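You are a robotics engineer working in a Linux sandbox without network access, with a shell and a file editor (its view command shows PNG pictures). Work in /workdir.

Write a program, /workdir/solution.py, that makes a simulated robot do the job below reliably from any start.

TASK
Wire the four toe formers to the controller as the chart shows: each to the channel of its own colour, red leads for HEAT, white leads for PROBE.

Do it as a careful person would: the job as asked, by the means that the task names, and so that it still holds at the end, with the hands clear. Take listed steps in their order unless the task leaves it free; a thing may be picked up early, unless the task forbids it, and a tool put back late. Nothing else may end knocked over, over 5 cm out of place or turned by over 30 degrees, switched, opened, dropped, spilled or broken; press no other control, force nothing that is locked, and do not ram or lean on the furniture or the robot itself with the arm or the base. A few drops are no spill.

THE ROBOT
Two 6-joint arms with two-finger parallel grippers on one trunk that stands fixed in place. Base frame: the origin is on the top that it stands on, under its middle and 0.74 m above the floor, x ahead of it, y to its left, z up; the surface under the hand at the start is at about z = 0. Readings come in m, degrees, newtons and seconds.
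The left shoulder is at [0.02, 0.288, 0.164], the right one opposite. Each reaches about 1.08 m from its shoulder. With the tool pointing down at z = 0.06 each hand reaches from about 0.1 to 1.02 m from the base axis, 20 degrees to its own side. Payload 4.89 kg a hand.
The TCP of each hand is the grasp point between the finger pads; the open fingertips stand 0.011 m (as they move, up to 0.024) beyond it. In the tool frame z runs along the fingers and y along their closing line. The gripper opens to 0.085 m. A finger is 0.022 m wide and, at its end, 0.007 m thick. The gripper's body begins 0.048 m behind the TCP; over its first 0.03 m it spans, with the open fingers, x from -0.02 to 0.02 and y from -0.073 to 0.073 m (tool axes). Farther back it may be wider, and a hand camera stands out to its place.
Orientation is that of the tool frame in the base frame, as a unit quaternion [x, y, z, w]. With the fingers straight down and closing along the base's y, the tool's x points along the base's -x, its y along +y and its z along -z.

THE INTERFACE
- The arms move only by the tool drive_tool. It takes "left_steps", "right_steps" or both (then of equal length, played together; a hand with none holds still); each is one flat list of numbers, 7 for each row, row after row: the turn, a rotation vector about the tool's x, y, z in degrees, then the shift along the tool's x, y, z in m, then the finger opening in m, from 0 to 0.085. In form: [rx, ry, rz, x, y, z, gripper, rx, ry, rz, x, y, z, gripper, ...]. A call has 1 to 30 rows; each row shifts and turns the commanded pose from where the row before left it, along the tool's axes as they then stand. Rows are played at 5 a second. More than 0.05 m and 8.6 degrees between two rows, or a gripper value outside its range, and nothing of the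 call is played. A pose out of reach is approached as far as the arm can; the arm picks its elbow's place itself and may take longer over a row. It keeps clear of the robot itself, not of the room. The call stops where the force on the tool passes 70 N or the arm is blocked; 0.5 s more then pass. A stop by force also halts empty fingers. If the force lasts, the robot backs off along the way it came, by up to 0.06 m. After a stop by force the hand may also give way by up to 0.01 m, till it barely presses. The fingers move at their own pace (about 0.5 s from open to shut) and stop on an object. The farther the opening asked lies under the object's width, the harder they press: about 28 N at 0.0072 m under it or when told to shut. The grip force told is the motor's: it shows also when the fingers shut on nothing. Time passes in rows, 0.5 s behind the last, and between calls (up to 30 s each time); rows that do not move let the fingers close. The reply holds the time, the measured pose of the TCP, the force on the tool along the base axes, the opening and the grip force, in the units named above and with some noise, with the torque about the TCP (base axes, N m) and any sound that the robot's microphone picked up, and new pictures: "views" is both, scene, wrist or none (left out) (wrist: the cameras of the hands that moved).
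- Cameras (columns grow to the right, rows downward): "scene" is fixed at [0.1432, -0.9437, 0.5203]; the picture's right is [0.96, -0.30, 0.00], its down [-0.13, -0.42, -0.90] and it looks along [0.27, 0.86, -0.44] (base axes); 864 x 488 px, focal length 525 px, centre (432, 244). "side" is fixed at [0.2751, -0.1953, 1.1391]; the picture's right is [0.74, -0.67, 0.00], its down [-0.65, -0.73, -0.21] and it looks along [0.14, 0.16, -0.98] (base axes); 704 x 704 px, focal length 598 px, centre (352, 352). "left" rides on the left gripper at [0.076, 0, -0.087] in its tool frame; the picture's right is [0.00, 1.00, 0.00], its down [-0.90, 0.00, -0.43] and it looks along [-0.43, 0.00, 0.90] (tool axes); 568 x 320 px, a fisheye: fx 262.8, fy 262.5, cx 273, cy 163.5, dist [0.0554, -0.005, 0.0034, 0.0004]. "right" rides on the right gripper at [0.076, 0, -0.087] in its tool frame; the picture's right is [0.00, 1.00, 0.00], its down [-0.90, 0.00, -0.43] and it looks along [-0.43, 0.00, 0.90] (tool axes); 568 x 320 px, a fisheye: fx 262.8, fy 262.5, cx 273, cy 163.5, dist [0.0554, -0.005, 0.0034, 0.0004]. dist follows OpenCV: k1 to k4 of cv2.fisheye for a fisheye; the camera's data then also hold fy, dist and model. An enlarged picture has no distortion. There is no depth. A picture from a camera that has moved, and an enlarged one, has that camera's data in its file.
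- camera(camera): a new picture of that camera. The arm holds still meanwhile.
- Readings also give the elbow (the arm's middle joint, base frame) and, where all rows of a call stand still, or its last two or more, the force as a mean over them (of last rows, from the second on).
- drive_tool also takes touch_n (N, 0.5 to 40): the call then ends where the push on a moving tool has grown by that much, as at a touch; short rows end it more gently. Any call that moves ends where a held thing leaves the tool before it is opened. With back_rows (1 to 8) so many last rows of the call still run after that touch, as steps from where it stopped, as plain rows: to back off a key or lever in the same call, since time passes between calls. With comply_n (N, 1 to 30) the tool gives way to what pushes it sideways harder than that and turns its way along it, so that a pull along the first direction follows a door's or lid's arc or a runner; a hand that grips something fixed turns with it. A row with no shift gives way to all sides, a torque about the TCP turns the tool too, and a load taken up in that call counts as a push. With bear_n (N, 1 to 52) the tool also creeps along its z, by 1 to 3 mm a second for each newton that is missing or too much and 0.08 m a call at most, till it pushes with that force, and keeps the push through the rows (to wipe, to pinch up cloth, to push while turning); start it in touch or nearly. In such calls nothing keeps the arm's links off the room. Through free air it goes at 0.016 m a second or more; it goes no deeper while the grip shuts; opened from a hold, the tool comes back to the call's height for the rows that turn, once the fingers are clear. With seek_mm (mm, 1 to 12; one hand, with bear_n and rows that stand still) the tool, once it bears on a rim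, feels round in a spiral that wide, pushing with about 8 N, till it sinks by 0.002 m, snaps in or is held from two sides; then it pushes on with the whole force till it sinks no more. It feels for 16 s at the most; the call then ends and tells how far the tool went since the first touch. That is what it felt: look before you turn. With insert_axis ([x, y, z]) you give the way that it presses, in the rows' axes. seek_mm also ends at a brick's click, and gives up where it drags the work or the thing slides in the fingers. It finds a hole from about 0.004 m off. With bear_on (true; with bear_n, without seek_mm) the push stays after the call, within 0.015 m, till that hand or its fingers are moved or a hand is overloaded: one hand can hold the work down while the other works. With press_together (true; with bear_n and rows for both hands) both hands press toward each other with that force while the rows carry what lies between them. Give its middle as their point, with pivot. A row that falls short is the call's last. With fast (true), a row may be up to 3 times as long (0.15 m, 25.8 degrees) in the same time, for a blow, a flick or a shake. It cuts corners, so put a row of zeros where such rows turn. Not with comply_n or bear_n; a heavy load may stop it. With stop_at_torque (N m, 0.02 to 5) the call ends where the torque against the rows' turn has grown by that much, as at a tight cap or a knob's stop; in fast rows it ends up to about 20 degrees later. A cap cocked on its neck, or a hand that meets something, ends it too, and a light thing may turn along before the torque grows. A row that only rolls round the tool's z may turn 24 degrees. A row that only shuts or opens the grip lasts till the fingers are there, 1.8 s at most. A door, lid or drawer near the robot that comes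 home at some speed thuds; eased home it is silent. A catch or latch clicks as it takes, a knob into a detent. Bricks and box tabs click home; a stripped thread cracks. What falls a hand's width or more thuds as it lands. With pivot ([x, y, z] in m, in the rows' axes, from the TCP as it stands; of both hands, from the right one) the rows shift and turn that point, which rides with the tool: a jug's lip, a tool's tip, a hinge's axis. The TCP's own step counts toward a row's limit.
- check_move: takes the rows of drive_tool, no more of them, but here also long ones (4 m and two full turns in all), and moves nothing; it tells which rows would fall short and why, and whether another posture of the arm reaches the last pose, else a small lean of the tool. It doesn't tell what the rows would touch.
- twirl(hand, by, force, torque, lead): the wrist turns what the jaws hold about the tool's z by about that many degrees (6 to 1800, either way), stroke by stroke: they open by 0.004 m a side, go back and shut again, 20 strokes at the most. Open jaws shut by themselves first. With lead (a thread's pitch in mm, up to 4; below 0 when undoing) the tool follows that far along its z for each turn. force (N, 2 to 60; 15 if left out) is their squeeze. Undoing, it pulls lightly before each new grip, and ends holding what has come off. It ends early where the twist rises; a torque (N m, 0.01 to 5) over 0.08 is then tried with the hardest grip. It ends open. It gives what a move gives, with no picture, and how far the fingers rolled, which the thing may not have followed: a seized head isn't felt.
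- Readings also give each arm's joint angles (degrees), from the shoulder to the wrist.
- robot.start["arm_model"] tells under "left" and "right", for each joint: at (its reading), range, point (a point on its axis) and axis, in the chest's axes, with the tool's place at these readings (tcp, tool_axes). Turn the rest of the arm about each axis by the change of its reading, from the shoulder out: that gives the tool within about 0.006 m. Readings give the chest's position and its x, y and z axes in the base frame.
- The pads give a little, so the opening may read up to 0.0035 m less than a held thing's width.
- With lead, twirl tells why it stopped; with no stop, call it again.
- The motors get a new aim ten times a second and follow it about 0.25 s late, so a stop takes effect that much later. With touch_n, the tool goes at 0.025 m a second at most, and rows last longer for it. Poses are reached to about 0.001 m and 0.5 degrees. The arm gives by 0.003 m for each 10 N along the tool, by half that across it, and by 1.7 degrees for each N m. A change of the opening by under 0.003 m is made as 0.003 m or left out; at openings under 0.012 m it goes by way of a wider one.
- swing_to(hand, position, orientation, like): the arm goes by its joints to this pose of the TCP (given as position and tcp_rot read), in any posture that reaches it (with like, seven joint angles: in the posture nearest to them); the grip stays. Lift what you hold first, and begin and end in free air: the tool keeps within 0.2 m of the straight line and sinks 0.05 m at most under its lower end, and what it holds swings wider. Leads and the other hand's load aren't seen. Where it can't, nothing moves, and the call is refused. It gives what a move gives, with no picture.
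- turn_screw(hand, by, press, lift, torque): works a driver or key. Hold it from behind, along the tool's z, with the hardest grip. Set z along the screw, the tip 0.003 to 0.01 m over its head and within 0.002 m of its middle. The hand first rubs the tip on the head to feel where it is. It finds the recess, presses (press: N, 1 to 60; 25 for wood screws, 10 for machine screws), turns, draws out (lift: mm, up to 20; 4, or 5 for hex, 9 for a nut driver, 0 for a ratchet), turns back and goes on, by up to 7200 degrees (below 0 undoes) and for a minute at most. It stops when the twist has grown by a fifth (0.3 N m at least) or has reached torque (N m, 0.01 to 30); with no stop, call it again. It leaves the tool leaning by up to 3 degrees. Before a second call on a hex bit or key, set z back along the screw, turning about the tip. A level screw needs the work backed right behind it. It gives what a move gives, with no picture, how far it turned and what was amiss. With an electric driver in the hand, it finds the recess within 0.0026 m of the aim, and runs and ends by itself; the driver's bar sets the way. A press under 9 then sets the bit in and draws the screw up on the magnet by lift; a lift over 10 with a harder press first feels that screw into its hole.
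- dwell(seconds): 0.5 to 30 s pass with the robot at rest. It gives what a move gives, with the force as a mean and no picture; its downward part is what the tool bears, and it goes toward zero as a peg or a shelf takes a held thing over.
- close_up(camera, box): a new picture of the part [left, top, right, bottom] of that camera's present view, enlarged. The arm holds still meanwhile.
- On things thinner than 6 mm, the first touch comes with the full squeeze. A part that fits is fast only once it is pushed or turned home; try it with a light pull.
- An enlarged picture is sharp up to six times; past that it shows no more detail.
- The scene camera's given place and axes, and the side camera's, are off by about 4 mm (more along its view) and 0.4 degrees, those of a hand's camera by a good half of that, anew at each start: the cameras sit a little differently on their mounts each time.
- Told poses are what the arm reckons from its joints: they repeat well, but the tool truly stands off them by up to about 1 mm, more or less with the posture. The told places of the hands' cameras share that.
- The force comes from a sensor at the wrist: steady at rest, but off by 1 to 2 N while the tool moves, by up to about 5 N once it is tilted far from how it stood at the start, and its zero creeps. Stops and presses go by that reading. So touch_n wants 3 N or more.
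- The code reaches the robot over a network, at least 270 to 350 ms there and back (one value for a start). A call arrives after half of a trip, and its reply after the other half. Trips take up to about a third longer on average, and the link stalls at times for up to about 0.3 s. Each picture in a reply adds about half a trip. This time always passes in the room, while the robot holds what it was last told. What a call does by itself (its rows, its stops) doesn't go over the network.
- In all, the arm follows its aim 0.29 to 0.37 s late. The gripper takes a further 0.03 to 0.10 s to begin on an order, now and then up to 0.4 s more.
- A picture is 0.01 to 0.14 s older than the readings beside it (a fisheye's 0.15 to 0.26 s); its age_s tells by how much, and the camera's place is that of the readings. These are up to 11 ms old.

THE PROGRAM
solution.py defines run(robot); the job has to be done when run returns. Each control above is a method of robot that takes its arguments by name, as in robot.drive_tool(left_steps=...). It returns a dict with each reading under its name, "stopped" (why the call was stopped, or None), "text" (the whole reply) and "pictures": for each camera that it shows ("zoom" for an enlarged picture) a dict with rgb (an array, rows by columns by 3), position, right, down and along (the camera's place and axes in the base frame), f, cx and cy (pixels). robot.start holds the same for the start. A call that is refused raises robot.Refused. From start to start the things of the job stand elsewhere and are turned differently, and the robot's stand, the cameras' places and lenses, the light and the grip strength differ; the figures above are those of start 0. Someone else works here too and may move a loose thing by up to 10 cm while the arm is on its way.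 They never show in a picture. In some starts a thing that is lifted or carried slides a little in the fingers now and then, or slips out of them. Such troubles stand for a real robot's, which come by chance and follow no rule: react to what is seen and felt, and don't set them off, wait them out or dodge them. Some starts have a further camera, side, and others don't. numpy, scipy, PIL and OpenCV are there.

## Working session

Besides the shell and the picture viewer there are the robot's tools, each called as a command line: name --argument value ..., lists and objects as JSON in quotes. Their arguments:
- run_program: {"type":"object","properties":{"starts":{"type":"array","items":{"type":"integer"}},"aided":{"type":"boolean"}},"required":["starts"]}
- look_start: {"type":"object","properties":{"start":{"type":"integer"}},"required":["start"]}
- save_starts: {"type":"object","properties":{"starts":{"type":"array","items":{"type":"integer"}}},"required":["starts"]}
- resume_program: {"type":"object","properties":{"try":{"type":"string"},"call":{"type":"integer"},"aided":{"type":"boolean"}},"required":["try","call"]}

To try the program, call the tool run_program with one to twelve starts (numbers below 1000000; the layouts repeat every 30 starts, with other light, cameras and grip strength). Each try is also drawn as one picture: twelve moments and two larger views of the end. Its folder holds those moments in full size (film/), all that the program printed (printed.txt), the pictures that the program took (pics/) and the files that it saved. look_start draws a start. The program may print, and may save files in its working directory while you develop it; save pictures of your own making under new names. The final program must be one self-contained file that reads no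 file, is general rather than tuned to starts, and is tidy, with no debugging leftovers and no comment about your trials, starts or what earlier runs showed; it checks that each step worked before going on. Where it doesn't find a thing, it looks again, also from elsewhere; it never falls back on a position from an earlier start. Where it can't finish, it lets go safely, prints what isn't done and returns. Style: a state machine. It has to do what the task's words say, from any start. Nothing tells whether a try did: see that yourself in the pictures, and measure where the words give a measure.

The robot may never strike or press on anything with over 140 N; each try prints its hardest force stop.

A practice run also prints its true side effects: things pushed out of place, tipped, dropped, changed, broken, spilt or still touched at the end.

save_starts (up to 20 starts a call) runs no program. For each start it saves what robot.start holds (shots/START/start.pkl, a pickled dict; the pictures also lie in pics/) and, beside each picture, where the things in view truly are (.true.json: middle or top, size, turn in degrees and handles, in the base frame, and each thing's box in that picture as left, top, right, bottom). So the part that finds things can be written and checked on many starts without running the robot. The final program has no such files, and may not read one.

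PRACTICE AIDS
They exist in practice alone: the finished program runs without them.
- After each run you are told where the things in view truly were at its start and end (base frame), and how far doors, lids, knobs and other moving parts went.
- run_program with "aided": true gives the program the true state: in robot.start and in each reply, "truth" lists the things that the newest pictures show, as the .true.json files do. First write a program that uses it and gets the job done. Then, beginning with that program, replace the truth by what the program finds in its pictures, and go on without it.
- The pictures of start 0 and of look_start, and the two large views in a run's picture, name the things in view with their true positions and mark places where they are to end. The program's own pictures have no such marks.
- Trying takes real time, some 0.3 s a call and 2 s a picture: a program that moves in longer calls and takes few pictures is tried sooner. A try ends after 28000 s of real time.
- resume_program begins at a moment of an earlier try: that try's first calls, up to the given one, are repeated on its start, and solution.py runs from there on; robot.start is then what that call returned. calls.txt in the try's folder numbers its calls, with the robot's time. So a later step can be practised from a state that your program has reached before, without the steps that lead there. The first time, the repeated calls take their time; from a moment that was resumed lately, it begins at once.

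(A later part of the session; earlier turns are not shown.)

```bash
cd /workdir && cat src/e_bench.py src/d_panel.py dev/hooks.py
```

```text
# ---------------------------------------------------------------- plugs and leads

@dataclass(eq=False)
class Plug:
    """A plug as seen from above: the middle of its body and where its pin points."""
    kind: str
    centre: np.ndarray
    yaw: float
    score: float = 1.0
    cable: np.ndarray = None    # its cable's run from the tail on, where that has been traced

    def at(self, along, across=0.0):
        ahead, left = heading_axes(self.yaw)
        return self.centre + np.multiply.outer(along, ahead) + np.multiply.outer(across, left)

    @property
    def tail(self):
        return self.at(-BODY_LENGTH / 2 - BOOT_LENGTH)

    def local(self, points):
        """How far points lie ahead of the middle, and how far to its left."""
        ahead, left = heading_axes(self.yaw)
        return (points - self.centre) @ ahead, (points - self.centre) @ left

    def outline(self, cable=0.0):
        """Points on top of the body, the pin, the boot and so much of the cable."""
        body = lattice(span(-0.013, 0.013, 0.0026), [-0.006, 0, 0.006])
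        slim = np.concatenate([span(-0.024 - cable, -0.016, 0.004), span(0.016, 0.014 + PIN_LENGTH[self.kind], 0.004)])
        return np.concatenate([self.at(*body.T) + PLUG_TOP / 2 * UP, self.at(slim) + 0.003 * UP])


def other_kind(kind):
    return KINDS[1 - KINDS.index(kind)]


class Bench:
    """A part of the bench seen from one place: maps of how red and how white each spot of it is."""

    def __init__(self, pictures, low, high, step, row):
        self.low, self.step, self.eye = np.array(low[:2]), step, pictures[0].position
        xs, ys = (np.arange(low[i], high[i], step) for i in (0, 1))
        self.grid = lattice(xs, ys, [PLUG_TOP / 2]).reshape(len(xs), len(ys), 3)
        self.maps = {kind: np.zeros(self.grid.shape[:2], np.float32) for kind in KINDS}
        self.seen = np.zeros(self.grid.shape[:2], bool)
        open_bench = ~row.hides(self.grid, self.eye)
        for picture in pictures:
            rgb, inside = picture.warp(self.grid)
            inside &= open_bench
            if not inside.any():
                continue
            red, white, on_bench = self.colours(blur(rgb, 0.6), inside)
            fresh = on_bench & ~self.seen
            self.maps["red"][fresh], self.maps["white"][fresh] = red[fresh], white[fresh]
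            self.seen |= fresh
        edge = np.ones((int(0.002 / step) | 1,) * 2)
        self.hidden = {kind: np.minimum(cv2.dilate(self.maps[other_kind(kind)], edge), 1 - self.maps[kind]) for kind in KINDS}

    def colours(self, rgb, inside):
        """How red and how much paler than the bench round about each spot is, and which spots show the bench."""
        def local_median(image):
            small = cv2.resize(image, None, fx=self.step / 0.002, fy=self.step / 0.002, interpolation=cv2.INTER_AREA)
            level = cv2.medianBlur(np.clip(small, 1, 250).astype(np.uint8), 35).astype(np.float32)
            return cv2.resize(blur(level, 3.0), image.shape[::-1])

        red, pale = redness(rgb), rgb.min(-1)
        usual = np.median(pale[inside])
        level = local_median(np.where(inside & (red < 0.1), pale, usual))
        reach = int(0.04 / self.step) | 1
        off_bench = cv2.dilate((level < 0.6 * usual).astype(np.uint8), np.ones((reach, reach))) > 0
        level = local_median(np.where(inside & (pale > 0.92 * level), pale, level))
        full = np.minimum(0.2, 0.6 * np.log(259 / level))
        return red, np.clip((np.log(pale / level) / full - 0.25) / 0.75, 0, 1), inside & ~off_bench

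    def value(self, image, points):
        uv = (points[..., 1::-1] - self.low[::-1]) / self.step
        return map_coordinates(image, [uv[..., 1], uv[..., 0]], order=1, mode="constant")

    def flatten(self, point):
        """Where a raised point appears in the maps."""
        return self.eye + (point - self.eye) * (self.eye[2] - PLUG_TOP / 2) / (self.eye[2] - point[..., 2:])

    def plug_score(self, kind, poses):
        """How well a plug's outline fits at each (x, y, yaw); a cable of the other colour may hide a part of it."""
        turn = np.radians(poses[:, 2:])
        ahead, left = np.hstack([np.cos(turn), np.sin(turn)]), np.hstack([-np.sin(turn), np.cos(turn)])
        slant = (poses[:, :2] - self.eye[:2]) / self.eye[2]
        flanks = 0.4 * PLUG_TOP * np.abs(np.column_stack([(slant * ahead).sum(1), (slant * left).sum(1)]))

        def part(along, across, outside=False, maps=self.maps):
            local = lattice(along, across) / 1000
            local = local + (outside or kind == "red") * np.sign(local) * flanks[:, None]
            points = poses[:, None, :2] + local[..., :1] * ahead[:, None] + local[..., 1:] * left[:, None]
            return self.value(maps[kind], points).mean(1)

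        body_spots = [-12.5, -8, -4, 0, 4, 8, 12.5], [-5.5, -2, 2, 5.5]
        boot_spots = [-16, -19, -22], [-1.5, 0, 1.5]
        hidden = part(*body_spots, maps=self.hidden)
        body = part(*body_spots) / np.maximum(1 - hidden, 0.45) - 0.3 * hidden
        boot = part(*boot_spots) + 0.4 * part(*boot_spots, maps=self.hidden)
        sides = part([-12, -6, 0, 6, 12], [-8.5, 8.5], True)
        ends = (part([15.5], [-6, -4, 4, 6], True) + part([-16, -18], [-6.5, 6.5], True)) / 2
        pin = part([17, 20, 23], [-1.5, 0, 1.5], True)
        return 0.8 * body + 0.2 * boot - 0.3 * sides - 0.3 * ends - 0.1 * pin

    def fit_plug(self, kind, poses):
        """The plug that fits best at or next to one of the poses."""
        near = poses[np.argmax(self.plug_score(kind, poses))] + lattice(*[span(-0.002, 0.002, 0.0004)] * 2, span(-9, 9, 1.5))
        fit = self.plug_score(kind, near)
        x, y, yaw = near[fit > fit.max() - 0.02].mean(0)
        return Plug(kind, np.array([x, y, PLUG_TOP / 2]), wrap(yaw), float(fit.max()))

    def find_again(self, plug):
        """A plug near the place where it was seen before."""
        poses = [*plug.centre[:2], plug.yaw] + lattice(*[span(-0.008, 0.008, 0.001)] * 2, span(-20, 20, 5))
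        return self.fit_plug(plug.kind, poses)

    def find_cable(self, place):
        """A place on a cable, given like a plug, shifted sideways onto the middle of the nearest cable of its colour."""
        shifts = span(-0.012, 0.012, 0.0005)
        patch = place.at(*lattice(span(-0.008, 0.008, 0.002), span(-0.002, 0.002, 0.001)).T)
        fit = self.value(self.maps[place.kind], patch + shifts[:, None, None] * heading_axes(place.yaw)[1]).mean(1)
        return Plug(place.kind, place.at(0.0, shifts[np.argmax(fit - 20 * np.abs(shifts))]), place.yaw)

    def find_plugs(self, kind):
        """The plugs of one colour that lie on the bench, the clearest first."""
        size = (int(0.009 / self.step) | 1,) * 2
        own, hidden = cv2.blur(self.maps[kind], size), cv2.blur(self.hidden[kind], size)
        stride = int(round(0.002 / self.step))
        spots = self.grid[::stride, ::stride][((own + hidden > 0.7) & (own > 0.2))[::stride, ::stride], :2]
        yaws = np.arange(-180.0, 180.0, 10.0)
        poses = np.column_stack([np.repeat(spots, len(yaws), 0), np.tile(yaws, len(spots))])
        scores = self.plug_score(kind, poses)
        plugs = []
        while len(poses) and scores.max() > 0.35:
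            plug = self.fit_plug(kind, poses[[np.argmax(scores)]])
            if plug.score > 0.45:
                plugs.append(plug)
            along, across = plug.local(poses * [1, 1, 0])
            keep = (np.abs(along) > 0.024) | (np.abs(across) > 0.012)
            poses, scores = poses[keep], scores[keep]
        return sorted(plugs, key=lambda plug: -plug.score)

    def trace(self, start, ends):
        """Follows the cable of one plug. For each end: the cost of reaching it, and the way there."""
        own = blur(self.maps[start.kind], 0.001 / self.step)
        other = blur(self.maps[other_kind(start.kind)], 0.001 / self.step)
        toll = np.clip(1 - own / 0.75, 0, 1) * np.where(self.seen, 1 - 0.8 * np.clip(2 * other, 0, 1), 0.5)
        stride, turns = 0.004, np.radians([0, -3, 3, -7, 7, -12, 12, -18, 18, -26, 26, -40, 40])
        tails = np.array([end.tail[:2] for end in ends])
        facing = np.radians([end.yaw for end in ends])
        paths, cost, open_way = start.tail[None, None, :2], np.zeros(1), None
        angle = np.radians([start.yaw + 180.0])
        best = [(np.inf, None)] * len(ends)
        for count in range(1, int((CABLE_LENGTH + 0.04) / stride)):
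            parent = np.repeat(np.arange(len(cost)), len(turns))
            bend = np.tile(turns, len(cost))
            angle = angle[parent] + bend
            place = paths[parent, -1] + stride * np.column_stack([np.cos(angle), np.sin(angle)])
            cost = cost[parent] + 1.0 - self.value(1 - toll, place) + 2.5 * bend ** 2
            order = np.argsort(cost)
            cells = np.column_stack([place / 0.002, angle % (2 * np.pi) / 0.2]).astype(int)[order]
            first = np.unique(cells @ [1 << 20, 1 << 8, 1], return_index=True)[1]
            keep = order[np.sort(first)[:300]]
            paths = np.concatenate([paths[parent[keep]], place[keep, None]], 1)
            angle, cost = angle[keep], cost[keep]
            if count * stride < CABLE_LENGTH:
                open_way = paths[0]
            miss = np.linalg.norm(paths[:, -1, None] - tails, axis=2)
            total = (cost[:, None] + (miss / 0.004) ** 2 + 4 * (1 - np.cos(angle[:, None] - facing))
                     + abs(count * stride - CABLE_LENGTH) / 0.008)
            for i, j in enumerate(total.argmin(0)):
                if total[j, i] < best[i][0]:
                    best[i] = (float(total[j, i]), paths[j])
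        return best, open_way

    def clutter(self, plug):
        """A map of everything but the given plug and the start of its cable."""
        along, across = plug.local(self.grid)
        slant = (plug.centre - self.eye) / self.eye[2]
        extra = 0.002 + PLUG_TOP / 2 * np.abs(np.array(heading_axes(plug.yaw)) @ slant)
        body = (np.abs(along) < BODY_LENGTH / 2 + extra[0]) & (np.abs(across) < BODY_WIDTH / 2 + extra[1])
        ends = (np.abs(along) < 0.03) & (np.abs(across) < np.where(along < 0, 0.004, 0.002) + extra[1])
        red = np.where((body | ends) & (plug.kind == "red"), 0, self.maps["red"])
        white = np.where((body & (plug.kind == "white")) | (ends & ~body), 0, self.maps["white"])
        return np.maximum(red, white) > 0.5

    def area(self, mask, place, back, front, half_width):
        """The area in square mm that a mask covers within a box round a plug, or round a place given like one."""
        along, across = place.local(self.grid[mask])
        return np.sum((back < along) & (along < front) & (np.abs(across) < half_width)) * (self.step * 1000) ** 2

    def crowding(self, clutter, place, along, opening):
        """The area that clutter covers between and under the fingers of a grasp."""
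        return self.area(clutter, place, along - PAD_HALF_WIDTH - 0.003, along + PAD_HALF_WIDTH + 0.003, opening / 2 + 0.005)

    def bare_spots(self, pose):
        """Places near a pose where the shut fingers can come down on no cable, the best first."""
        ahead, left = heading_axes(pose.yaw)
        shifts = lattice(*[span(-0.036, 0.036, 0.003)] * 2)
        footprint = lattice(span(-0.014, 0.014, 0.002), span(-0.010, 0.010, 0.002))
        points = pose.tip + (shifts[:, None] + footprint) @ np.array([ahead, left])
        covered = self.value(np.maximum(*self.maps.values()), points).mean(1)
        cost = 0.5 * covered + np.linalg.norm(shifts, axis=1) + 0.5 * np.maximum(shifts[:, 0], 0)
        return pose.tip + shifts[np.argsort(cost)] @ np.array([ahead, left])

    def clearance(self, clutter):
        """A map of the distance to the nearest clutter or unseen spot."""
        return cv2.distanceTransform((self.seen & ~clutter).astype(np.uint8), cv2.DIST_L2, 3) * self.step

    def stroke(self, way, width):
        """A map of the band along a way."""
        band = np.zeros(self.seen.shape, np.uint8)
        pixels = ((way[:, 1::-1] - self.low[::-1]) / self.step).round().astype(np.int32)
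        return cv2.polylines(band, [pixels], False, 1, int(width / self.step)) > 0

    def shows_seated(self, plug):
        """Whether a plug's colour shows where it would sit in its socket."""
        points = plug.at(*lattice(span(-0.013, -0.005, 0.002), [-0.004, -0.002, 0, 0.002, 0.004]).T)
        return self.value(self.maps[plug.kind], self.flatten(points + 0.005 * UP)).mean() > 0.3


def side_by_side(a, b):
    return gap(a.centre, b.centre) < 0.06 and abs(wrap(a.yaw - b.yaw)) < 25


def pairings(items, costs):
    """All ways to pair off the items, with their costs; an item may stay single."""
    if not items:
        yield 0.0, []
        return
    first, rest = items[0], items[1:]
    for cost, pairs in pairings(rest, costs):
        yield cost + SINGLE_COST, pairs
    for other in rest:
        if costs[first, other] < 2 * SINGLE_COST:
            for cost, pairs in pairings([item for item in rest if item != other], costs):
                yield cost + costs[first, other], [(first, other)] + pairs


def find_leads(bench, plugs, known):
    """Pairs off plugs of one colour by their cables; `known` holds the places of earlier pairs."""
    ends = list(enumerate(plugs))
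    for i, plug in enumerate(plugs):
        twin = Plug(plug.kind, plug.centre, wrap(plug.yaw + 180.0))
        if bench.plug_score(plug.kind, np.array([[*plug.centre[:2], twin.yaw]]))[0] > plug.score - 0.18:
            ends.append((i, twin))      # which end holds the cable is in doubt
    ways = {}
    for i, start in ends:
        found, start.cable = bench.trace(start, [end for _, end in ends])
        for (j, end), (cost, way) in zip(ends, found):
            if cost < ways.get((i, j), [UNTRACED_COST])[0]:
                ways[i, j], ways[j, i] = (cost, start.yaw, way), (cost, end.yaw, way[::-1])
    costs = {}
    for (i, a), (j, b) in itertools.combinations(enumerate(plugs), 2):
        shift = min([max(gap(a.centre, p), gap(b.centre, q)) for pair in known for p, q in (pair, pair[::-1])], default=1.0)
        likely = max(side_by_side(a, b), np.clip((0.06 - shift) / 0.04, 0, 1))
        doubt = max(0.0, 0.68 - a.score) + max(0.0, 0.68 - b.score)
        costs[i, j] = ways.get((i, j), [UNTRACED_COST])[0] - 5.0 * likely + 40.0 * doubt
    pairs = min(pairings(list(range(len(plugs))), costs), key=lambda option: option[0])[1]
    for i, j in pairs + [pair[::-1] for pair in pairs]:
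        if (i, j) in ways:
            _, plugs[i].yaw, plugs[i].cable = ways[i, j]
    return [(plugs[i], plugs[j]) for i, j in pairs]


# ---------------------------------------------------------------- sockets

@dataclass(eq=False)
class Port:
    """The HEAT and PROBE sockets of one former or one channel."""
    sockets: dict
    colour: np.ndarray
    seen_from: float

    @property
    def middle(self):
        return (self.sockets["red"] + self.sockets["white"]) / 2


def circle(radius):
    """Points round the origin on a face that looks at the robot."""
    angle = np.radians(np.arange(0, 360, 30))
    return radius * np.column_stack([0 * angle, np.cos(angle), np.sin(angle)])


def find_hole(picture, guess, kind, reach):
    """The middle of a socket's hole near a guess, and how much darker than its rim it is."""
    places = guess + lattice(*[span(-reach, reach, 0.0002)] * 2, [0])
    light = np.log(picture.rgb[..., 0])
    rim, hole = (sample(light, picture.project(places[:, None] + circle(HOLE_RADIUS[kind] + step))).mean(1)
                 for step in (0.0008, -0.0008))
    return places[np.argmax(rim - hole)], float(np.max(rim - hole))


def find_ports(picture):
    """The pairs of a red and a white socket in view: their sockets and the colour round them."""
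    eye = picture.position
    half = np.array([0, SOCKET_PITCH / 2, 0])
    places = lattice(span(eye[0] + 0.08, eye[0] + 0.40, 0.001), span(eye[1] - 0.26, eye[1] + 0.26, 0.001),
                     [SOCKET_HEIGHT])
    red, pale = redness(picture.rgb), np.log(picture.rgb.min(-1))
    places = places[sample(red, picture.project(places + half + [0, 0.0065, 0])) > 0.5]

    def ring(image, offset, radius):
        return sample(image, picture.project(places[:, None] + offset + circle(radius)))

    red_ring = np.sort(ring(red, half, 0.0065), 1)[:, :6].mean(1) - ring(red, half, 0.013).mean(1)
    white_ring = np.sort(ring(pale, -half, 0.006), 1)[:, :6].mean(1)
    surround = np.maximum(ring(pale, -half, 0.0005).mean(1), np.median(ring(pale, -half, 0.0125), 1))
    score = np.minimum(red_ring, white_ring - surround)

    ports = []
    while len(places) and score.max() > 0.3:
        middle = places[np.argmax(score)]
        sockets = {kind: find_hole(picture, middle + side * half, kind, 0.003)[0] for kind, side in zip(KINDS, (1, -1))}
        spots = middle + lattice([0], span(-0.002, 0.002, 0.001), span(-0.006, 0.006, 0.002))
        paint = picture.warp(spots[None])[0][0].mean(0)
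        white = picture.warp((sockets["white"] + circle(0.006))[None])[0][0].mean(0)
        if picture.warp((middle + circle(0.026))[None])[1].all():
            ports.append(Port(sockets, paint / white / np.linalg.norm(paint / white), gap(middle, eye)))
        keep = np.linalg.norm(places - middle, axis=1) > 0.035
        places, score = places[keep], score[keep]
    return ports


class Row:
    """The controller and the formers, which stand side by side with their sockets towards the robot."""

    def __init__(self, ports):
        self.ports = ports
        places = np.array([port.middle for port in ports])
        self.middle = places.mean(0)
        slope = np.polyfit(places[:, 1], places[:, 0], 1)[0]
        self.yaw = yaw_of([1.0, -slope])
        self.ahead, self.left = heading_axes(self.yaw)
        self.half_width = np.abs(self.across(places)).max() + 0.04

    def depth(self, points):
        return (points - self.middle) @ self.ahead

    def across(self, points):
        return (points - self.middle) @ self.left

    def point(self, depth, across, z):
        return at_height(self.middle, z) + np.multiply.outer(depth, self.ahead) + np.multiply.outer(across, self.left)

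    def height(self, points):
        """How high the housings stand at these places."""
        depth, across = self.depth(points), np.abs(self.across(points))
        within = (depth > -0.002) & (across < self.half_width)
        return within * np.where(across < 0.135, 0.102, np.where(depth > 0.025, 0.175, 0.072))

    def hides(self, points, eye):
        """Whether the housings stand between an eye and points on the bench."""
        sight = (eye - points) / (eye[2] - points[..., 2:])
        return np.any([self.height(points + sight * z) > z for z in (0.0, 0.03, 0.065, 0.095)], axis=0)

    def roof(self):
        """Points on top of the housings."""
        local = lattice(span(0.002, 0.11, 0.006), span(0.001 - self.half_width, self.half_width - 0.001, 0.006))
        points = self.middle + local @ np.array([self.ahead, self.left])
        points[:, 2] = self.height(points)
        return points


def merge_ports(ports):
    """Keeps each port once, as seen from nearest."""
    kept = []
    for port in sorted(ports, key=lambda port: port.seen_from):
        if all(gap(port.middle, other.middle) > 0.03 for other in kept):
            kept.append(port)
    return kept


def pair_by_colour(ports):
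    """The ports in twos of one colour, or None unless each has just one such partner."""
    pairs = [(a, b) for a, b in itertools.combinations(ports, 2) if np.linalg.norm(a.colour - b.colour) < 0.1]
    return pairs if len(pairs) == FORMERS and len(set(itertools.chain(*pairs))) == 2 * FORMERS else None


# ======== development hooks
import pickle, base64, time as _time
np.set_printoptions(precision=1, suppress=True, linewidth=200)
RESUME=None; ONE_SIDE=False; MAXCALLS=750
class Proxy:
    def __init__(s,robot): s._r=robot; s.n=0; s.t=0; s.start=robot.start; s.Refused=robot.Refused
    def __getattr__(s,k):
        f=getattr(s._r,k)
        def g(**a):
            s.n+=1; r=f(**a); s.t=r.get('time',s.t)
            if k=='drive_tool':
                h='left' if 'left_steps' in a else 'right'
                p=np.array(r[h+'_position'])+Rotation.from_quat(r[h+'_tcp_rot']).apply([0,0,PAD_REACH])
                L('   #%d %s n%d %s tip%s F%s w%.1f'%(s.n,h[0],len(a[h+'_steps'])//7,','.join(x[:5] for x in a if x not in('views',h+'_steps','insert_axis','bear_n')),p*1e3,np.array(r[h+'_contact_force']),r[h+'_grip_width']*1e3),(r['stopped'] or '').split('): ')[-1].split(';')[0][:70],*[l.split(': ')[-1] for l in r['text'].split('\n') if l.startswith('heard') or 'went since' in l])
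            if k=='check_move' and 'short' in r['text']: L('   #%d check'%s.n,r['text'][:110])
            return r
        return g
def L(*a):
    with open('log.txt','a') as f: print(*a,file=f)
def print(*a,file=None,**k):
    import builtins
    if file is None: L('!!',*a)
    else: builtins.print(*a,file=file,**k)
def goal_of(S): return S.socket.place if S.socket else S.spot
def describe(W):
    S=W.step; ad=lambda p:'(%.0f,%.0f)'%(W.side*W.row.across(p)*1e3,-W.row.depth(p)*1e3)
    return ' '.join([S.link.name,'move '+S.plug.kind if not S.socket else '2nd' if len(S.link.free)==1 else '1st',ad(S.plug.centre),'%d'%(W.side*S.plug.yaw),'%.2f'%S.plug.score,'mate',ad(S.mate.centre),'to',ad(goal_of(S))])
def draw(B,W,plugs,name,ways=True):
    im=np.dstack([np.maximum(B.maps['red'],B.maps['white']),B.maps['white'],np.maximum(B.maps['white'],0.3*~B.seen)]); im=(im*200).astype(np.uint8).copy()
    px=lambda P:tuple(int(v) for v in ((np.array(P)[1::-1]-B.low[::-1])/B.step).round())
    for p in plugs:
        cv2.line(im,px(p.centre),px(p.at(0.025)),(0,255,0),1)
        if p.score<0.8: cv2.putText(im,'%.2f'%p.score,px(p.at(0.04,-0.015)),0,0.4,(0,255,255))
    if ways:
        for a,b in W.leads: cv2.polylines(im,[np.array([px(q) for q in a.cable])],False,(0,120,255),1)
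    if W.step and ways: cv2.circle(im,px(W.step.plug.centre),20,(255,255,0)); cv2.circle(im,px(goal_of(W.step)),8,(255,255,0),2)
    cv2.imwrite(name,im[...,::-1])
_cv=Wiring.close_view
def close_view(self,p,y):
    self._close=_cv(self,p,y); return self._close
Wiring.close_view=close_view
def run(robot):
    P=Proxy(robot)
    state=State.CALIBRATE
    if RESUME:
        d=min([pickle.loads(base64.b64decode(r)) for r in RESUME],key=lambda d:sum(np.linalg.norm(d['arms'][s]['position']-robot.start[h+'_position']) for s,h in((1,'left'),(-1,'right'))))
        P.n=d['n']; P.start={**d['start'],**{k:v for k,v in robot.start.items() if k not in('pictures','arm_model')}}
        for l in d['links']: l['setbacks']=0
        d['w']['fruitless_looks']=0
        W=Wiring(P); state=State.SURVEY
        for s in (1,-1): W.arms[s].__dict__.update(d['arms'][s])
        W.row=Row.__new__(Row); W.row.__dict__.update(d['row'])
        W.links=[Link(**{**l,'sockets':[Socket(**x) for x in l['sockets']]}) for l in d['links']]
        W.__dict__.update(d['w'])
    else: W=Wiring(P)
    st={k:v for k,v in P.start.items() if k!='pictures'}; st['pictures']={h:{**P.start['pictures'][h],'rgb':np.zeros((320,568,0))} for h in('left','right')}
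    t0=W.turns; nstart=P.n
    t00=_time.process_time()
    while state is not None:
        if state is State.SURVEY:
            pickle.dump(dict(n=P.n,start=st,arms={s:{k:v for k,v in a.__dict__.items() if k in('position','rotation','opening','eye','eye_axes','eye_error')} for s,a in W.arms.items()},
              row={k:v for k,v in W.row.__dict__.items() if k!='ports'},links=[{**{k:v for k,v in l.__dict__.items() if k!='loop'},'sockets':[x.__dict__ for x in l.sockets]} for l in W.links],
              w={k:W.__dict__[k] for k in SAVED}),open('state_%03d.pkl'%P.n,'wb'))
        L('%s #%d t%.0f'%(state.name,P.n,P.t)); n0=P.n; old=state
        state=getattr(W,state.name.lower())()
        if old is State.VERIFY and ONE_SIDE and state is State.SURVEY and W.turns>t0: state=None
        if P.n>nstart+MAXCALLS: state=None
        if old is State.CHOOSE:
            draw(W.bench,W,W.loose,'b_%03d.png'%n0)
            if W.step: L('  ->',describe(W))
        if old is State.VERIFY and W.bench: draw(W.bench,W,[],'b_%03dv.png'%n0,False)
        if old is State.INSPECT:
            draw(W._close,W,[W.step.plug],'c_%03d.png'%n0,False)
            if state is State.TAKE: L('  grasp',W.step.plug.centre[:2]*1e3,round(W.step.plug.yaw),'along %.0f'%(W.step.plug.local(W.grasp.pose.tip)[0]*1e3),W.grasp.opening,W.grasp.pose.tilt,'z%.1f'%(W.grasp.pose.tip[2]*1e3),'entry' if W.grasp.entry else '',np.array(W.step.plug.local(W.grasp.entry.tip))*1e3 if W.grasp.entry else '','%.2f'%W.step.plug.score)
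    L('END filled',sum(s.filled for s in W.sockets()),'t%.0f'%P.t,'cpu %.0f'%(_time.process_time()-t00))
SAVED=('side','known_pairs','fruitless_looks','troubles','turns')
```

run_program --starts '[1,4,6,7,8,10,11,12,13,14,15,16]'

```text
start 1: the program ran to its end; ended at 789 s after 400 calls; force stops 0; side effects: none; picture: runs/017_start1/film.png
truly, at the start (base frame, m): red heater lead middle [0.361, 0.453, 0.003]; red heater plug middle [0.461, 0.418, 0.007], turned -123.0 degrees; red heater plug middle [0.435, 0.377, 0.007], turned -123.0 degrees; white probe lead middle [0.229, -0.25, 0.003]; white probe plug middle [0.331, -0.212, 0.007], turned -83.0 degrees; white probe plug middle [0.337, -0.26, 0.007], turned -83.0 degrees; red heater lead middle [0.304, 0.162, 0.003]; red heater plug middle [0.408, 0.183, 0.007], turned -92.0 degrees; red heater plug middle [0.406, 0.135, 0.007], turned -92.0 degrees; white probe lead middle [0.292, -0.055, 0.003]; white probe plug middle [0.396, -0.025, 0.007], turned -87.0 degrees; white probe plug middle [0.399, -0.073, 0.007], turned -87.0 degrees; red heater lead middle [0.298, -0.399, 0.003]; red heater plug middle [0.387, -0.341, 0.007], turned -70.0 degrees; red heater plug middle [0.403, -0.387, 0.007], turned -70.0 degrees; white probe lead middle [0.305, 0.254, 0.003]
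truly, at the end (base frame, m): red heater lead middle [0.355, 0.179, 0.018]; red heater plug middle [0.456, 0.23, 0.034], turned -90.0 degrees; red heater plug middle [0.456, 0.128, 0.034], turned -90.0 degrees; white probe lead middle [0.383, -0.158, 0.02]; white probe plug middle [0.458, -0.026, 0.034], turned -90.0 degrees; white probe plug middle [0.458, -0.29, 0.034], turned -90.0 degrees; red heater lead middle [0.383, 0.198, 0.017]; red heater plug middle [0.456, 0.33, 0.034], turned -89.0 degrees; red heater plug middle [0.456, 0.066, 0.034], turned -91.0 degrees; white probe lead middle [0.355, -0.14, 0.017]; white probe plug middle [0.458, -0.088, 0.034], turned -89.0 degrees; white probe plug middle [0.458, -0.19, 0.034], turned -89.0 degrees; red heater lead middle [0.355, -0.109, 0.018]; red heater plug middle [0.456, -0.058, 0.034], turned -90.0 degrees; red heater plug middle [0.456, -0.16, 0.034], turned -90.0 degrees; white probe lead middle [0.355, 0.148, 0.017]

start 4: the program ran to its end; ended at 1245 s after 618 calls; force stops 0; side effects: none; picture: runs/017_start4/film.png
truly, at the start (base frame, m): red heater lead middle [0.42, 0.439, 0.003]; red heater plug middle [0.526, 0.433, 0.007], turned -107.0 degrees; red heater plug middle [0.512, 0.387, 0.007], turned -107.0 degrees; white probe lead middle [0.244, -0.268, 0.003]; white probe plug middle [0.341, -0.213, 0.007], turned -73.0 degrees; white probe plug middle [0.348, -0.26, 0.008], turned -69.0 degrees; red heater lead middle [0.291, 0.197, 0.003]; red heater plug middle [0.4, 0.205, 0.007], turned -107.0 degrees; red heater plug middle [0.386, 0.159, 0.007], turned -107.0 degrees; white probe lead middle [0.297, -0.014, 0.003]; white probe plug middle [0.404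, 0.006, 0.007], turned -92.0 degrees; white probe plug middle [0.402, -0.042, 0.007], turned -92.0 degrees; red heater lead middle [0.295, -0.328, 0.004]; red heater plug middle [0.396, -0.359, 0.007], turned -120.0 degrees; red heater plug middle [0.373, -0.401, 0.007], turned -123.0 degrees; white probe lead middle [0.221, 0.252, 0.003]
truly, at the end (base frame, m): red heater lead middle [0.355, 0.179, 0.019]; red heater plug middle [0.456, 0.23, 0.034], turned -90.0 degrees; red heater plug middle [0.456, 0.128, 0.034], turned -90.0 degrees; white probe lead middle [0.388, -0.151, 0.019]; white probe plug middle [0.458, -0.026, 0.034], turned -90.0 degrees; white probe plug middle [0.458, -0.29, 0.034], turned -90.0 degrees; red heater lead middle [0.382, 0.197, 0.018]; red heater plug middle [0.456, 0.33, 0.034], turned -89.0 degrees; red heater plug middle [0.456, 0.067, 0.034], turned -92.0 degrees; white probe lead middle [0.362, -0.118, 0.017]; white probe plug middle [0.458, -0.088, 0.034], turned -90.0 degrees; white probe plug middle [0.458, -0.19, 0.034], turned -90.0 degrees; red heater lead middle [0.377, -0.125, 0.021]; red heater plug middle [0.456, -0.058, 0.034], turned -90.0 degrees; red heater plug middle [0.456, -0.16, 0.034], turned -90.0 degrees; white probe lead middle [0.355, 0.148, 0.017]

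start 6: the program ran to its end; ended at 819 s after 414 calls; force stops 0; side effects: none; picture: runs/017_start6/film.png
truly, at the start (base frame, m): red heater lead middle [0.311, 0.308, 0.003]; red heater plug middle [0.416, 0.293, 0.007], turned -111.0 degrees; red heater plug middle [0.399, 0.248, 0.007], turned -111.0 degrees; white probe lead middle [0.218, -0.281, 0.003]; white probe plug middle [0.323, -0.308, 0.007], turned -118.0 degrees; white probe plug middle [0.3, -0.351, 0.007], turned -118.0 degrees; red heater lead middle [0.225, 0.009, 0.003]; red heater plug middle [0.312, 0.07, 0.007], turned -68.0 degrees; red heater plug middle [0.33, 0.025, 0.007], turned -68.0 degrees; white probe lead middle [0.286, -0.13, 0.003]; white probe plug middle [0.39, -0.101, 0.007], turned -87.0 degrees; white probe plug middle [0.392, -0.149, 0.007], turned -88.0 degrees; red heater lead middle [0.362, -0.423, 0.003]; red heater plug middle [0.465, -0.45, 0.007], turned -118.0 degrees; red heater plug middle [0.443, -0.492, 0.007], turned -118.0 degrees; white probe lead middle [0.309, 0.141, 0.003]
truly, at the end (base frame, m): red heater lead middle [0.383, 0.099, 0.019]; red heater plug middle [0.455, 0.23, 0.035], turned -89.0 degrees; red heater plug middle [0.456, -0.034, 0.034], turned -91.0 degrees; white probe lead middle [0.355, -0.24, 0.017]; white probe plug middle [0.458, -0.188, 0.034], turned -89.0 degrees; white probe plug middle [0.458, -0.29, 0.034], turned -89.0 degrees; red heater lead middle [0.355, 0.081, 0.017]; red heater plug middle [0.455, 0.131, 0.034], turned -92.0 degrees; red heater plug middle [0.456, 0.029, 0.034], turned -92.0 degrees; white probe lead middle [0.383, -0.257, 0.02]; white probe plug middle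 [0.458, -0.126, 0.034], turned -90.0 degrees; white probe plug middle [0.458, -0.39, 0.034], turned -91.0 degrees; red heater lead middle [0.355, -0.209, 0.019]; red heater plug middle [0.456, -0.158, 0.034], turned -90.0 degrees; red heater plug middle [0.456, -0.26, 0.034], turned -90.0 degrees; white probe lead middle [0.384, 0.068, 0.017]

start 7: the program ran to its end; ended at 1213 s after 597 calls; force stops 1, the hardest at 70 N; side effects: none; picture: runs/017_start7/film.png
truly, at the start (base frame, m): red heater lead middle [0.399, 0.319, 0.003]; red heater plug middle [0.499, 0.355, 0.007], turned -84.0 degrees; red heater plug middle [0.504, 0.307, 0.007], turned -84.0 degrees; white probe lead middle [0.291, -0.275, 0.003]; white probe plug middle [0.396, -0.303, 0.007], turned -118.0 degrees; white probe plug middle [0.373, -0.346, 0.007], turned -118.0 degrees; red heater lead middle [0.28, 0.09, 0.004]; red heater plug middle [0.383, 0.1, 0.008], turned -101.0 degrees; red heater plug middle [0.382, 0.051, 0.007], turned -100.0 degrees; white probe lead middle [0.247, -0.088, 0.003]; white probe plug middle [0.355, -0.101, 0.007], turned -110.0 degrees; white probe plug middle [0.338, -0.147, 0.007], turned -110.0 degrees; red heater lead middle [0.322, -0.428, 0.003]; red heater plug middle [0.424, -0.398, 0.007], turned -87.0 degrees; red heater plug middle [0.427, -0.446, 0.007], turned -87.0 degrees; white probe lead middle [0.313, 0.161, 0.004]
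truly, at the end (base frame, m): red heater lead middle [0.355, 0.079, 0.018]; red heater plug middle [0.455, 0.131, 0.034], turned -92.0 degrees; red heater plug middle [0.456, 0.029, 0.034], turned -92.0 degrees; white probe lead middle [0.384, -0.257, 0.018]; white probe plug middle [0.458, -0.126, 0.034], turned -90.0 degrees; white probe plug middle [0.458, -0.39, 0.034], turned -90.0 degrees; red heater lead middle [0.382, 0.098, 0.018]; red heater plug middle [0.453, 0.229, 0.033], turned -88.0 degrees; red heater plug middle [0.456, -0.034, 0.034], turned -90.0 degrees; white probe lead middle [0.355, 0.05, 0.019]; white probe plug middle [0.458, 0.1, 0.034], turned -90.0 degrees; white probe plug middle [0.458, -0.002, 0.034], turned -90.0 degrees; red heater lead middle [0.355, -0.209, 0.018]; red heater plug middle [0.456, -0.158, 0.034], turned -90.0 degrees; red heater plug middle [0.456, -0.26, 0.034], turned -90.0 degrees; white probe lead middle [0.403, 0.227, 0.017]

start 8: the program ran to its end; ended at 982 s after 493 calls; force stops 0; side effects: none; picture: runs/017_start8/film.png
truly, at the start (base frame, m): red heater lead middle [0.318, 0.375, 0.003]; red heater plug middle [0.415, 0.421, 0.007], turned -78.0 degrees; red heater plug middle [0.425, 0.374, 0.007], turned -78.0 degrees; white probe lead middle [0.235, -0.213, 0.003]; white probe plug middle [0.343, -0.217, 0.007], turned -105.0 degrees; white probe plug middle [0.33, -0.263, 0.007], turned -105.0 degrees; red heater lead middle [0.254, 0.18, 0.003]; red heater plug middle [0.359, 0.198, 0.007], turned -93.0 degrees; red heater plug middle [0.356, 0.15, 0.007], turned -93.0 degrees; white probe lead middle [0.25, -0.048, 0.003]; white probe plug middle [0.355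, -0.022, 0.007], turned -89.0 degrees; white probe plug middle [0.356, -0.07, 0.007], turned -89.0 degrees; red heater lead middle [0.308, -0.388, 0.003]; red heater plug middle [0.381, -0.311, 0.007], turned -57.0 degrees; red heater plug middle [0.408, -0.351, 0.007], turned -57.0 degrees; white probe lead middle [0.206, 0.25, 0.003]
truly, at the end (base frame, m): red heater lead middle [0.355, 0.18, 0.019]; red heater plug middle [0.456, 0.23, 0.034], turned -90.0 degrees; red heater plug middle [0.455, 0.128, 0.035], turned -90.0 degrees; white probe lead middle [0.369, -0.031, 0.013]; white probe plug middle [0.279, -0.026, 0.01], turned 145.0 degrees; white probe plug middle [0.458, -0.026, 0.034], turned -90.0 degrees; red heater lead middle [0.383, 0.199, 0.018]; red heater plug middle [0.456, 0.33, 0.034], turned -90.0 degrees; red heater plug middle [0.456, 0.066, 0.034], turned -91.0 degrees; white probe lead middle [0.355, -0.14, 0.019]; white probe plug middle [0.458, -0.088, 0.034], turned -90.0 degrees; white probe plug middle [0.458, -0.19, 0.034], turned -90.0 degrees; red heater lead middle [0.355, -0.109, 0.017]; red heater plug middle [0.456, -0.058, 0.034], turned -91.0 degrees; red heater plug middle [0.456, -0.16, 0.034], turned -90.0 degrees; white probe lead middle [0.355, 0.148, 0.017]

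start 10: the program ran to its end; ended at 808 s after 402 calls; force stops 0; side effects: none; picture: runs/017_start10/film.png
truly, at the start (base frame, m): red heater lead middle [0.359, 0.348, 0.003]; red heater plug middle [0.465, 0.356, 0.007], turned -99.0 degrees; red heater plug middle [0.458, 0.309, 0.007], turned -99.0 degrees; white probe lead middle [0.202, -0.301, 0.003]; white probe plug middle [0.309, -0.28, 0.007], turned -92.0 degrees; white probe plug middle [0.307, -0.328, 0.007], turned -92.0 degrees; red heater lead middle [0.245, 0.106, 0.003]; red heater plug middle [0.351, 0.109, 0.007], turned -101.0 degrees; red heater plug middle [0.342, 0.062, 0.007], turned -102.0 degrees; white probe lead middle [0.311, -0.166, 0.004]; white probe plug middle [0.404, -0.116, 0.007], turned -76.0 degrees; white probe plug middle [0.422, -0.161, 0.007], turned -81.0 degrees; red heater lead middle [0.238, -0.397, 0.003]; red heater plug middle [0.342, -0.416, 0.007], turned -113.0 degrees; red heater plug middle [0.323, -0.46, 0.007], turned -113.0 degrees; white probe lead middle [0.274, 0.217, 0.003]
truly, at the end (base frame, m): red heater lead middle [0.355, 0.079, 0.019]; red heater plug middle [0.456, 0.13, 0.034], turned -90.0 degrees; red heater plug middle [0.456, 0.028, 0.034], turned -90.0 degrees; white probe lead middle [0.384, -0.257, 0.019]; white probe plug middle [0.458, -0.126, 0.034], turned -90.0 degrees; white probe plug middle [0.458, -0.39, 0.034], turned -90.0 degrees; red heater lead middle [0.383, 0.099, 0.018]; red heater plug middle [0.455, 0.23, 0.034], turned -91.0 degrees; red heater plug middle [0.456, -0.034, 0.034], turned -90.0 degrees; white probe lead middle [0.355, -0.241, 0.017]; white probe plug middle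 [0.458, -0.188, 0.034], turned -89.0 degrees; white probe plug middle [0.458, -0.29, 0.034], turned -89.0 degrees; red heater lead middle [0.355, -0.208, 0.019]; red heater plug middle [0.456, -0.158, 0.034], turned -90.0 degrees; red heater plug middle [0.456, -0.26, 0.034], turned -90.0 degrees; white probe lead middle [0.355, 0.048, 0.017]

start 11: the program ran to its end; ended at 1308 s after 625 calls; force stops 0; side effects: none; picture: runs/017_start11/film.png
truly, at the start (base frame, m): red heater lead middle [0.17, 0.281, 0.003]; red heater plug middle [0.276, 0.271, 0.007], turned -109.0 degrees; red heater plug middle [0.261, 0.225, 0.007], turned -109.0 degrees; white probe lead middle [0.241, -0.291, 0.003]; white probe plug middle [0.349, -0.298, 0.007], turned -106.0 degrees; white probe plug middle [0.336, -0.344, 0.007], turned -106.0 degrees; red heater lead middle [0.311, 0.058, 0.003]; red heater plug middle [0.416, 0.079, 0.007], turned -92.0 degrees; red heater plug middle [0.414, 0.031, 0.007], turned -92.0 degrees; white probe lead middle [0.262, -0.145, 0.003]; white probe plug middle [0.367, -0.121, 0.007], turned -90.0 degrees; white probe plug middle [0.367, -0.169, 0.007], turned -90.0 degrees; red heater lead middle [0.313, -0.455, 0.003]; red heater plug middle [0.419, -0.445, 0.007], turned -98.0 degrees; red heater plug middle [0.413, -0.492, 0.007], turned -98.0 degrees; white probe lead middle [0.277, 0.138, 0.003]
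truly, at the end (base frame, m): red heater lead middle [0.383, 0.098, 0.019]; red heater plug middle [0.456, 0.23, 0.034], turned -90.0 degrees; red heater plug middle [0.456, -0.034, 0.034], turned -90.0 degrees; white probe lead middle [0.384, -0.257, 0.018]; white probe plug middle [0.458, -0.126, 0.034], turned -90.0 degrees; white probe plug middle [0.458, -0.39, 0.034], turned -90.0 degrees; red heater lead middle [0.355, 0.081, 0.017]; red heater plug middle [0.456, 0.13, 0.034], turned -91.0 degrees; red heater plug middle [0.456, 0.028, 0.034], turned -91.0 degrees; white probe lead middle [0.355, -0.24, 0.017]; white probe plug middle [0.458, -0.188, 0.034], turned -89.0 degrees; white probe plug middle [0.458, -0.29, 0.034], turned -89.0 degrees; red heater lead middle [0.355, -0.209, 0.018]; red heater plug middle [0.456, -0.158, 0.034], turned -90.0 degrees; red heater plug middle [0.456, -0.26, 0.034], turned -90.0 degrees; white probe lead middle [0.384, 0.068, 0.017]

start 12: the program ran to its end; ended at 797 s after 385 calls; force stops 0; side effects: none; picture: runs/017_start12/film.png
truly, at the start (base frame, m): red heater lead middle [0.422, 0.282, 0.003]; red heater plug middle [0.496, 0.358, 0.007], turned -57.0 degrees; red heater plug middle [0.522, 0.318, 0.007], turned -57.0 degrees; white probe lead middle [0.293, -0.328, 0.003]; white probe plug middle [0.399, -0.297, 0.007], turned -87.0 degrees; white probe plug middle [0.399, -0.345, 0.007], turned -87.0 degrees; red heater lead middle [0.232, 0.087, 0.003]; red heater plug middle [0.339, 0.091, 0.007], turned -101.0 degrees; red heater plug middle [0.33, 0.044, 0.007], turned -101.0 degrees; white probe lead middle [0.316, -0.163, 0.003]; white probe plug middle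 [0.408, -0.106, 0.007], turned -71.0 degrees; white probe plug middle [0.424, -0.152, 0.007], turned -72.0 degrees; red heater lead middle [0.258, -0.481, 0.003]; red heater plug middle [0.342, -0.416, 0.007], turned -66.0 degrees; red heater plug middle [0.362, -0.459, 0.007], turned -66.0 degrees; white probe lead middle [0.232, 0.231, 0.003]
truly, at the end (base frame, m): red heater lead middle [0.355, 0.079, 0.018]; red heater plug middle [0.456, 0.13, 0.034], turned -90.0 degrees; red heater plug middle [0.456, 0.028, 0.034], turned -90.0 degrees; white probe lead middle [0.384, -0.258, 0.017]; white probe plug middle [0.458, -0.126, 0.034], turned -89.0 degrees; white probe plug middle [0.458, -0.39, 0.034], turned -90.0 degrees; red heater lead middle [0.384, 0.098, 0.017]; red heater plug middle [0.456, 0.23, 0.034], turned -90.0 degrees; red heater plug middle [0.456, -0.034, 0.034], turned -90.0 degrees; white probe lead middle [0.355, -0.24, 0.017]; white probe plug middle [0.458, -0.188, 0.034], turned -89.0 degrees; white probe plug middle [0.458, -0.29, 0.034], turned -89.0 degrees; red heater lead middle [0.355, -0.208, 0.018]; red heater plug middle [0.456, -0.158, 0.034], turned -90.0 degrees; red heater plug middle [0.456, -0.26, 0.034], turned -90.0 degrees; white probe lead middle [0.355, 0.048, 0.017]

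start 13: the program ran to its end; ended at 1640 s after 754 calls; force stops 0; side effects: none; picture: runs/017_start13/film.png
truly, at the start (base frame, m): red heater lead middle [0.258, 0.242, 0.003]; red heater plug middle [0.345, 0.303, 0.007], turned -68.0 degrees; red heater plug middle [0.363, 0.259, 0.007], turned -68.0 degrees; white probe lead middle [0.251, -0.294, 0.004]; white probe plug middle [0.358, -0.296, 0.007], turned -103.0 degrees; white probe plug middle [0.349, -0.343, 0.007], turned -108.0 degrees; red heater lead middle [0.278, 0.084, 0.004]; red heater plug middle [0.386, 0.088, 0.007], turned -97.0 degrees; red heater plug middle [0.375, 0.045, 0.007], turned -99.0 degrees; white probe lead middle [0.293, -0.141, 0.003]; white probe plug middle [0.398, -0.115, 0.007], turned -89.0 degrees; white probe plug middle [0.399, -0.163, 0.007], turned -89.0 degrees; red heater lead middle [0.374, -0.48, 0.003]; red heater plug middle [0.474, -0.443, 0.007], turned -83.0 degrees; red heater plug middle [0.48, -0.491, 0.007], turned -83.0 degrees; white probe lead middle [0.254, 0.119, 0.004]
truly, at the end (base frame, m): red heater lead middle [0.356, 0.084, 0.014]; red heater plug middle [0.456, 0.13, 0.034], turned -90.0 degrees; red heater plug middle [0.456, 0.028, 0.034], turned -91.0 degrees; white probe lead middle [0.384, -0.258, 0.019]; white probe plug middle [0.458, -0.126, 0.034], turned -90.0 degrees; white probe plug middle [0.458, -0.39, 0.034], turned -90.0 degrees; red heater lead middle [0.392, 0.089, 0.016]; red heater plug middle [0.453, 0.23, 0.034], turned -91.0 degrees; red heater plug middle [0.454, -0.034, 0.034], turned -89.0 degrees; white probe lead middle [0.355, -0.24, 0.017]; white probe plug middle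 [0.458, -0.188, 0.034], turned -89.0 degrees; white probe plug middle [0.458, -0.29, 0.034], turned -89.0 degrees; red heater lead middle [0.355, -0.209, 0.018]; red heater plug middle [0.456, -0.158, 0.034], turned -90.0 degrees; red heater plug middle [0.456, -0.26, 0.034], turned -90.0 degrees; white probe lead middle [0.398, 0.043, 0.027]

start 14: the program ran to its end; ended at 1577 s after 753 calls; force stops 0; side effects: none; picture: runs/017_start14/film.png
truly, at the start (base frame, m): red heater lead middle [0.221, 0.135, 0.004]; red heater plug middle [0.323, 0.165, 0.008], turned -87.0 degrees; red heater plug middle [0.326, 0.115, 0.008], turned -87.0 degrees; white probe lead middle [0.29, -0.381, 0.003]; white probe plug middle [0.371, -0.309, 0.007], turned -61.0 degrees; white probe plug middle [0.394, -0.351, 0.007], turned -61.0 degrees; red heater lead middle [0.303, 0.127, 0.003]; red heater plug middle [0.406, 0.106, 0.007], turned -114.0 degrees; red heater plug middle [0.389, 0.061, 0.007], turned -115.0 degrees; white probe lead middle [0.295, -0.151, 0.003]; white probe plug middle [0.401, -0.127, 0.007], turned -90.0 degrees; white probe plug middle [0.401, -0.175, 0.007], turned -90.0 degrees; red heater lead middle [0.369, -0.456, 0.003]; red heater plug middle [0.474, -0.436, 0.007], turned -92.0 degrees; red heater plug middle [0.471, -0.484, 0.007], turned -92.0 degrees; white probe lead middle [0.302, 0.223, 0.003]
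truly, at the end (base frame, m): red heater lead middle [0.373, 0.13, 0.015]; red heater plug middle [0.386, 0.191, 0.016], turned 65.0 degrees; red heater plug middle [0.456, 0.13, 0.034], turned 90.0 degrees; white probe lead middle [0.384, -0.258, 0.017]; white probe plug middle [0.458, -0.126, 0.034], turned -89.0 degrees; white probe plug middle [0.458, -0.39, 0.034], turned -90.0 degrees; red heater lead middle [0.393, 0.112, 0.013]; red heater plug middle [0.456, 0.23, 0.033], turned -90.0 degrees; red heater plug middle [0.454, -0.033, 0.034], turned -94.0 degrees; white probe lead middle [0.355, -0.24, 0.017]; white probe plug middle [0.458, -0.188, 0.034], turned -90.0 degrees; white probe plug middle [0.458, -0.29, 0.034], turned -90.0 degrees; red heater lead middle [0.306, -0.455, 0.003]; red heater plug middle [0.401, -0.432, 0.007], turned -96.0 degrees; red heater plug middle [0.418, -0.477, 0.007], turned -92.0 degrees; white probe lead middle [0.384, 0.068, 0.018]

start 15: the program ran to its end; ended at 1157 s after 752 calls; force stops 0; side effects: none; picture: runs/017_start15/film.png
truly, at the start (base frame, m): red heater lead middle [0.434, 0.371, 0.003]; red heater plug middle [0.54, 0.358, 0.007], turned -110.0 degrees; red heater plug middle [0.523, 0.313, 0.007], turned -110.0 degrees; white probe lead middle [0.207, -0.3, 0.003]; white probe plug middle [0.314, -0.29, 0.007], turned -98.0 degrees; white probe plug middle [0.308, -0.338, 0.007], turned -98.0 degrees; red heater lead middle [0.222, 0.056, 0.003]; red heater plug middle [0.325, 0.082, 0.007], turned -89.0 degrees; red heater plug middle [0.326, 0.034, 0.007], turned -89.0 degrees; white probe lead middle [0.236, -0.102, 0.004]; white probe plug middle [0.351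, -0.098, 0.007], turned -97.0 degrees; white probe plug middle [0.33, -0.13, 0.007], turned -90.0 degrees; red heater lead middle [0.298, -0.409, 0.003]; red heater plug middle [0.397, -0.448, 0.007], turned -125.0 degrees; red heater plug middle [0.37, -0.488, 0.007], turned -125.0 degrees; white probe lead middle [0.312, 0.079, 0.004]
truly, at the end (base frame, m): red heater lead middle [0.355, 0.079, 0.018]; red heater plug middle [0.456, 0.13, 0.034], turned -90.0 degrees; red heater plug middle [0.456, 0.028, 0.034], turned -90.0 degrees; white probe lead middle [0.383, -0.258, 0.022]; white probe plug middle [0.458, -0.126, 0.034], turned -90.0 degrees; white probe plug middle [0.458, -0.39, 0.034], turned -90.0 degrees; red heater lead middle [0.383, 0.099, 0.017]; red heater plug middle [0.456, 0.23, 0.034], turned -90.0 degrees; red heater plug middle [0.456, -0.033, 0.034], turned -91.0 degrees; white probe lead middle [0.355, -0.167, 0.005]; white probe plug middle [0.424, -0.099, 0.007], turned -62.0 degrees; white probe plug middle [0.444, -0.104, 0.007], turned -62.0 degrees; red heater lead middle [0.355, -0.208, 0.018]; red heater plug middle [0.456, -0.158, 0.034], turned -90.0 degrees; red heater plug middle [0.456, -0.26, 0.034], turned -90.0 degrees; white probe lead middle [0.355, 0.048, 0.017]

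start 16: the program ran to its end; ended at 781 s after 411 calls; force stops 0; side effects: none; picture: runs/017_start16/film.png
truly, at the start (base frame, m): red heater lead middle [0.31, 0.431, 0.003]; red heater plug middle [0.415, 0.448, 0.007], turned -94.0 degrees; red heater plug middle [0.412, 0.4, 0.007], turned -94.0 degrees; white probe lead middle [0.215, -0.203, 0.003]; white probe plug middle [0.323, -0.2, 0.007], turned -101.0 degrees; white probe plug middle [0.314, -0.247, 0.007], turned -101.0 degrees; red heater lead middle [0.261, 0.214, 0.003]; red heater plug middle [0.366, 0.198, 0.007], turned -112.0 degrees; red heater plug middle [0.348, 0.153, 0.007], turned -112.0 degrees; white probe lead middle [0.275, -0.03, 0.003]; white probe plug middle [0.383, -0.015, 0.007], turned -95.0 degrees; white probe plug middle [0.378, -0.063, 0.007], turned -95.0 degrees; red heater lead middle [0.313, -0.297, 0.003]; red heater plug middle [0.417, -0.275, 0.007], turned -92.0 degrees; red heater plug middle [0.416, -0.323, 0.007], turned -92.0 degrees; white probe lead middle [0.314, 0.346, 0.003]
truly, at the end (base frame, m): red heater lead middle [0.355, 0.181, 0.017]; red heater plug middle [0.456, 0.231, 0.034], turned -91.0 degrees; red heater plug middle [0.456, 0.128, 0.034], turned -91.0 degrees; white probe lead middle [0.384, -0.158, 0.019]; white probe plug middle [0.458, -0.026, 0.034], turned -90.0 degrees; white probe plug middle [0.458, -0.29, 0.034], turned -90.0 degrees; red heater lead middle [0.383, 0.199, 0.017]; red heater plug middle [0.456, 0.33, 0.034], turned -91.0 degrees; red heater plug middle [0.456, 0.066, 0.034], turned -90.0 degrees; white probe lead middle [0.355, -0.14, 0.019]; white probe plug middle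 [0.458, -0.088, 0.034], turned -90.0 degrees; white probe plug middle [0.458, -0.19, 0.034], turned -90.0 degrees; red heater lead middle [0.355, -0.11, 0.017]; red heater plug middle [0.456, -0.058, 0.034], turned -90.0 degrees; red heater plug middle [0.456, -0.16, 0.034], turned -91.0 degrees; white probe lead middle [0.355, 0.149, 0.018]
```

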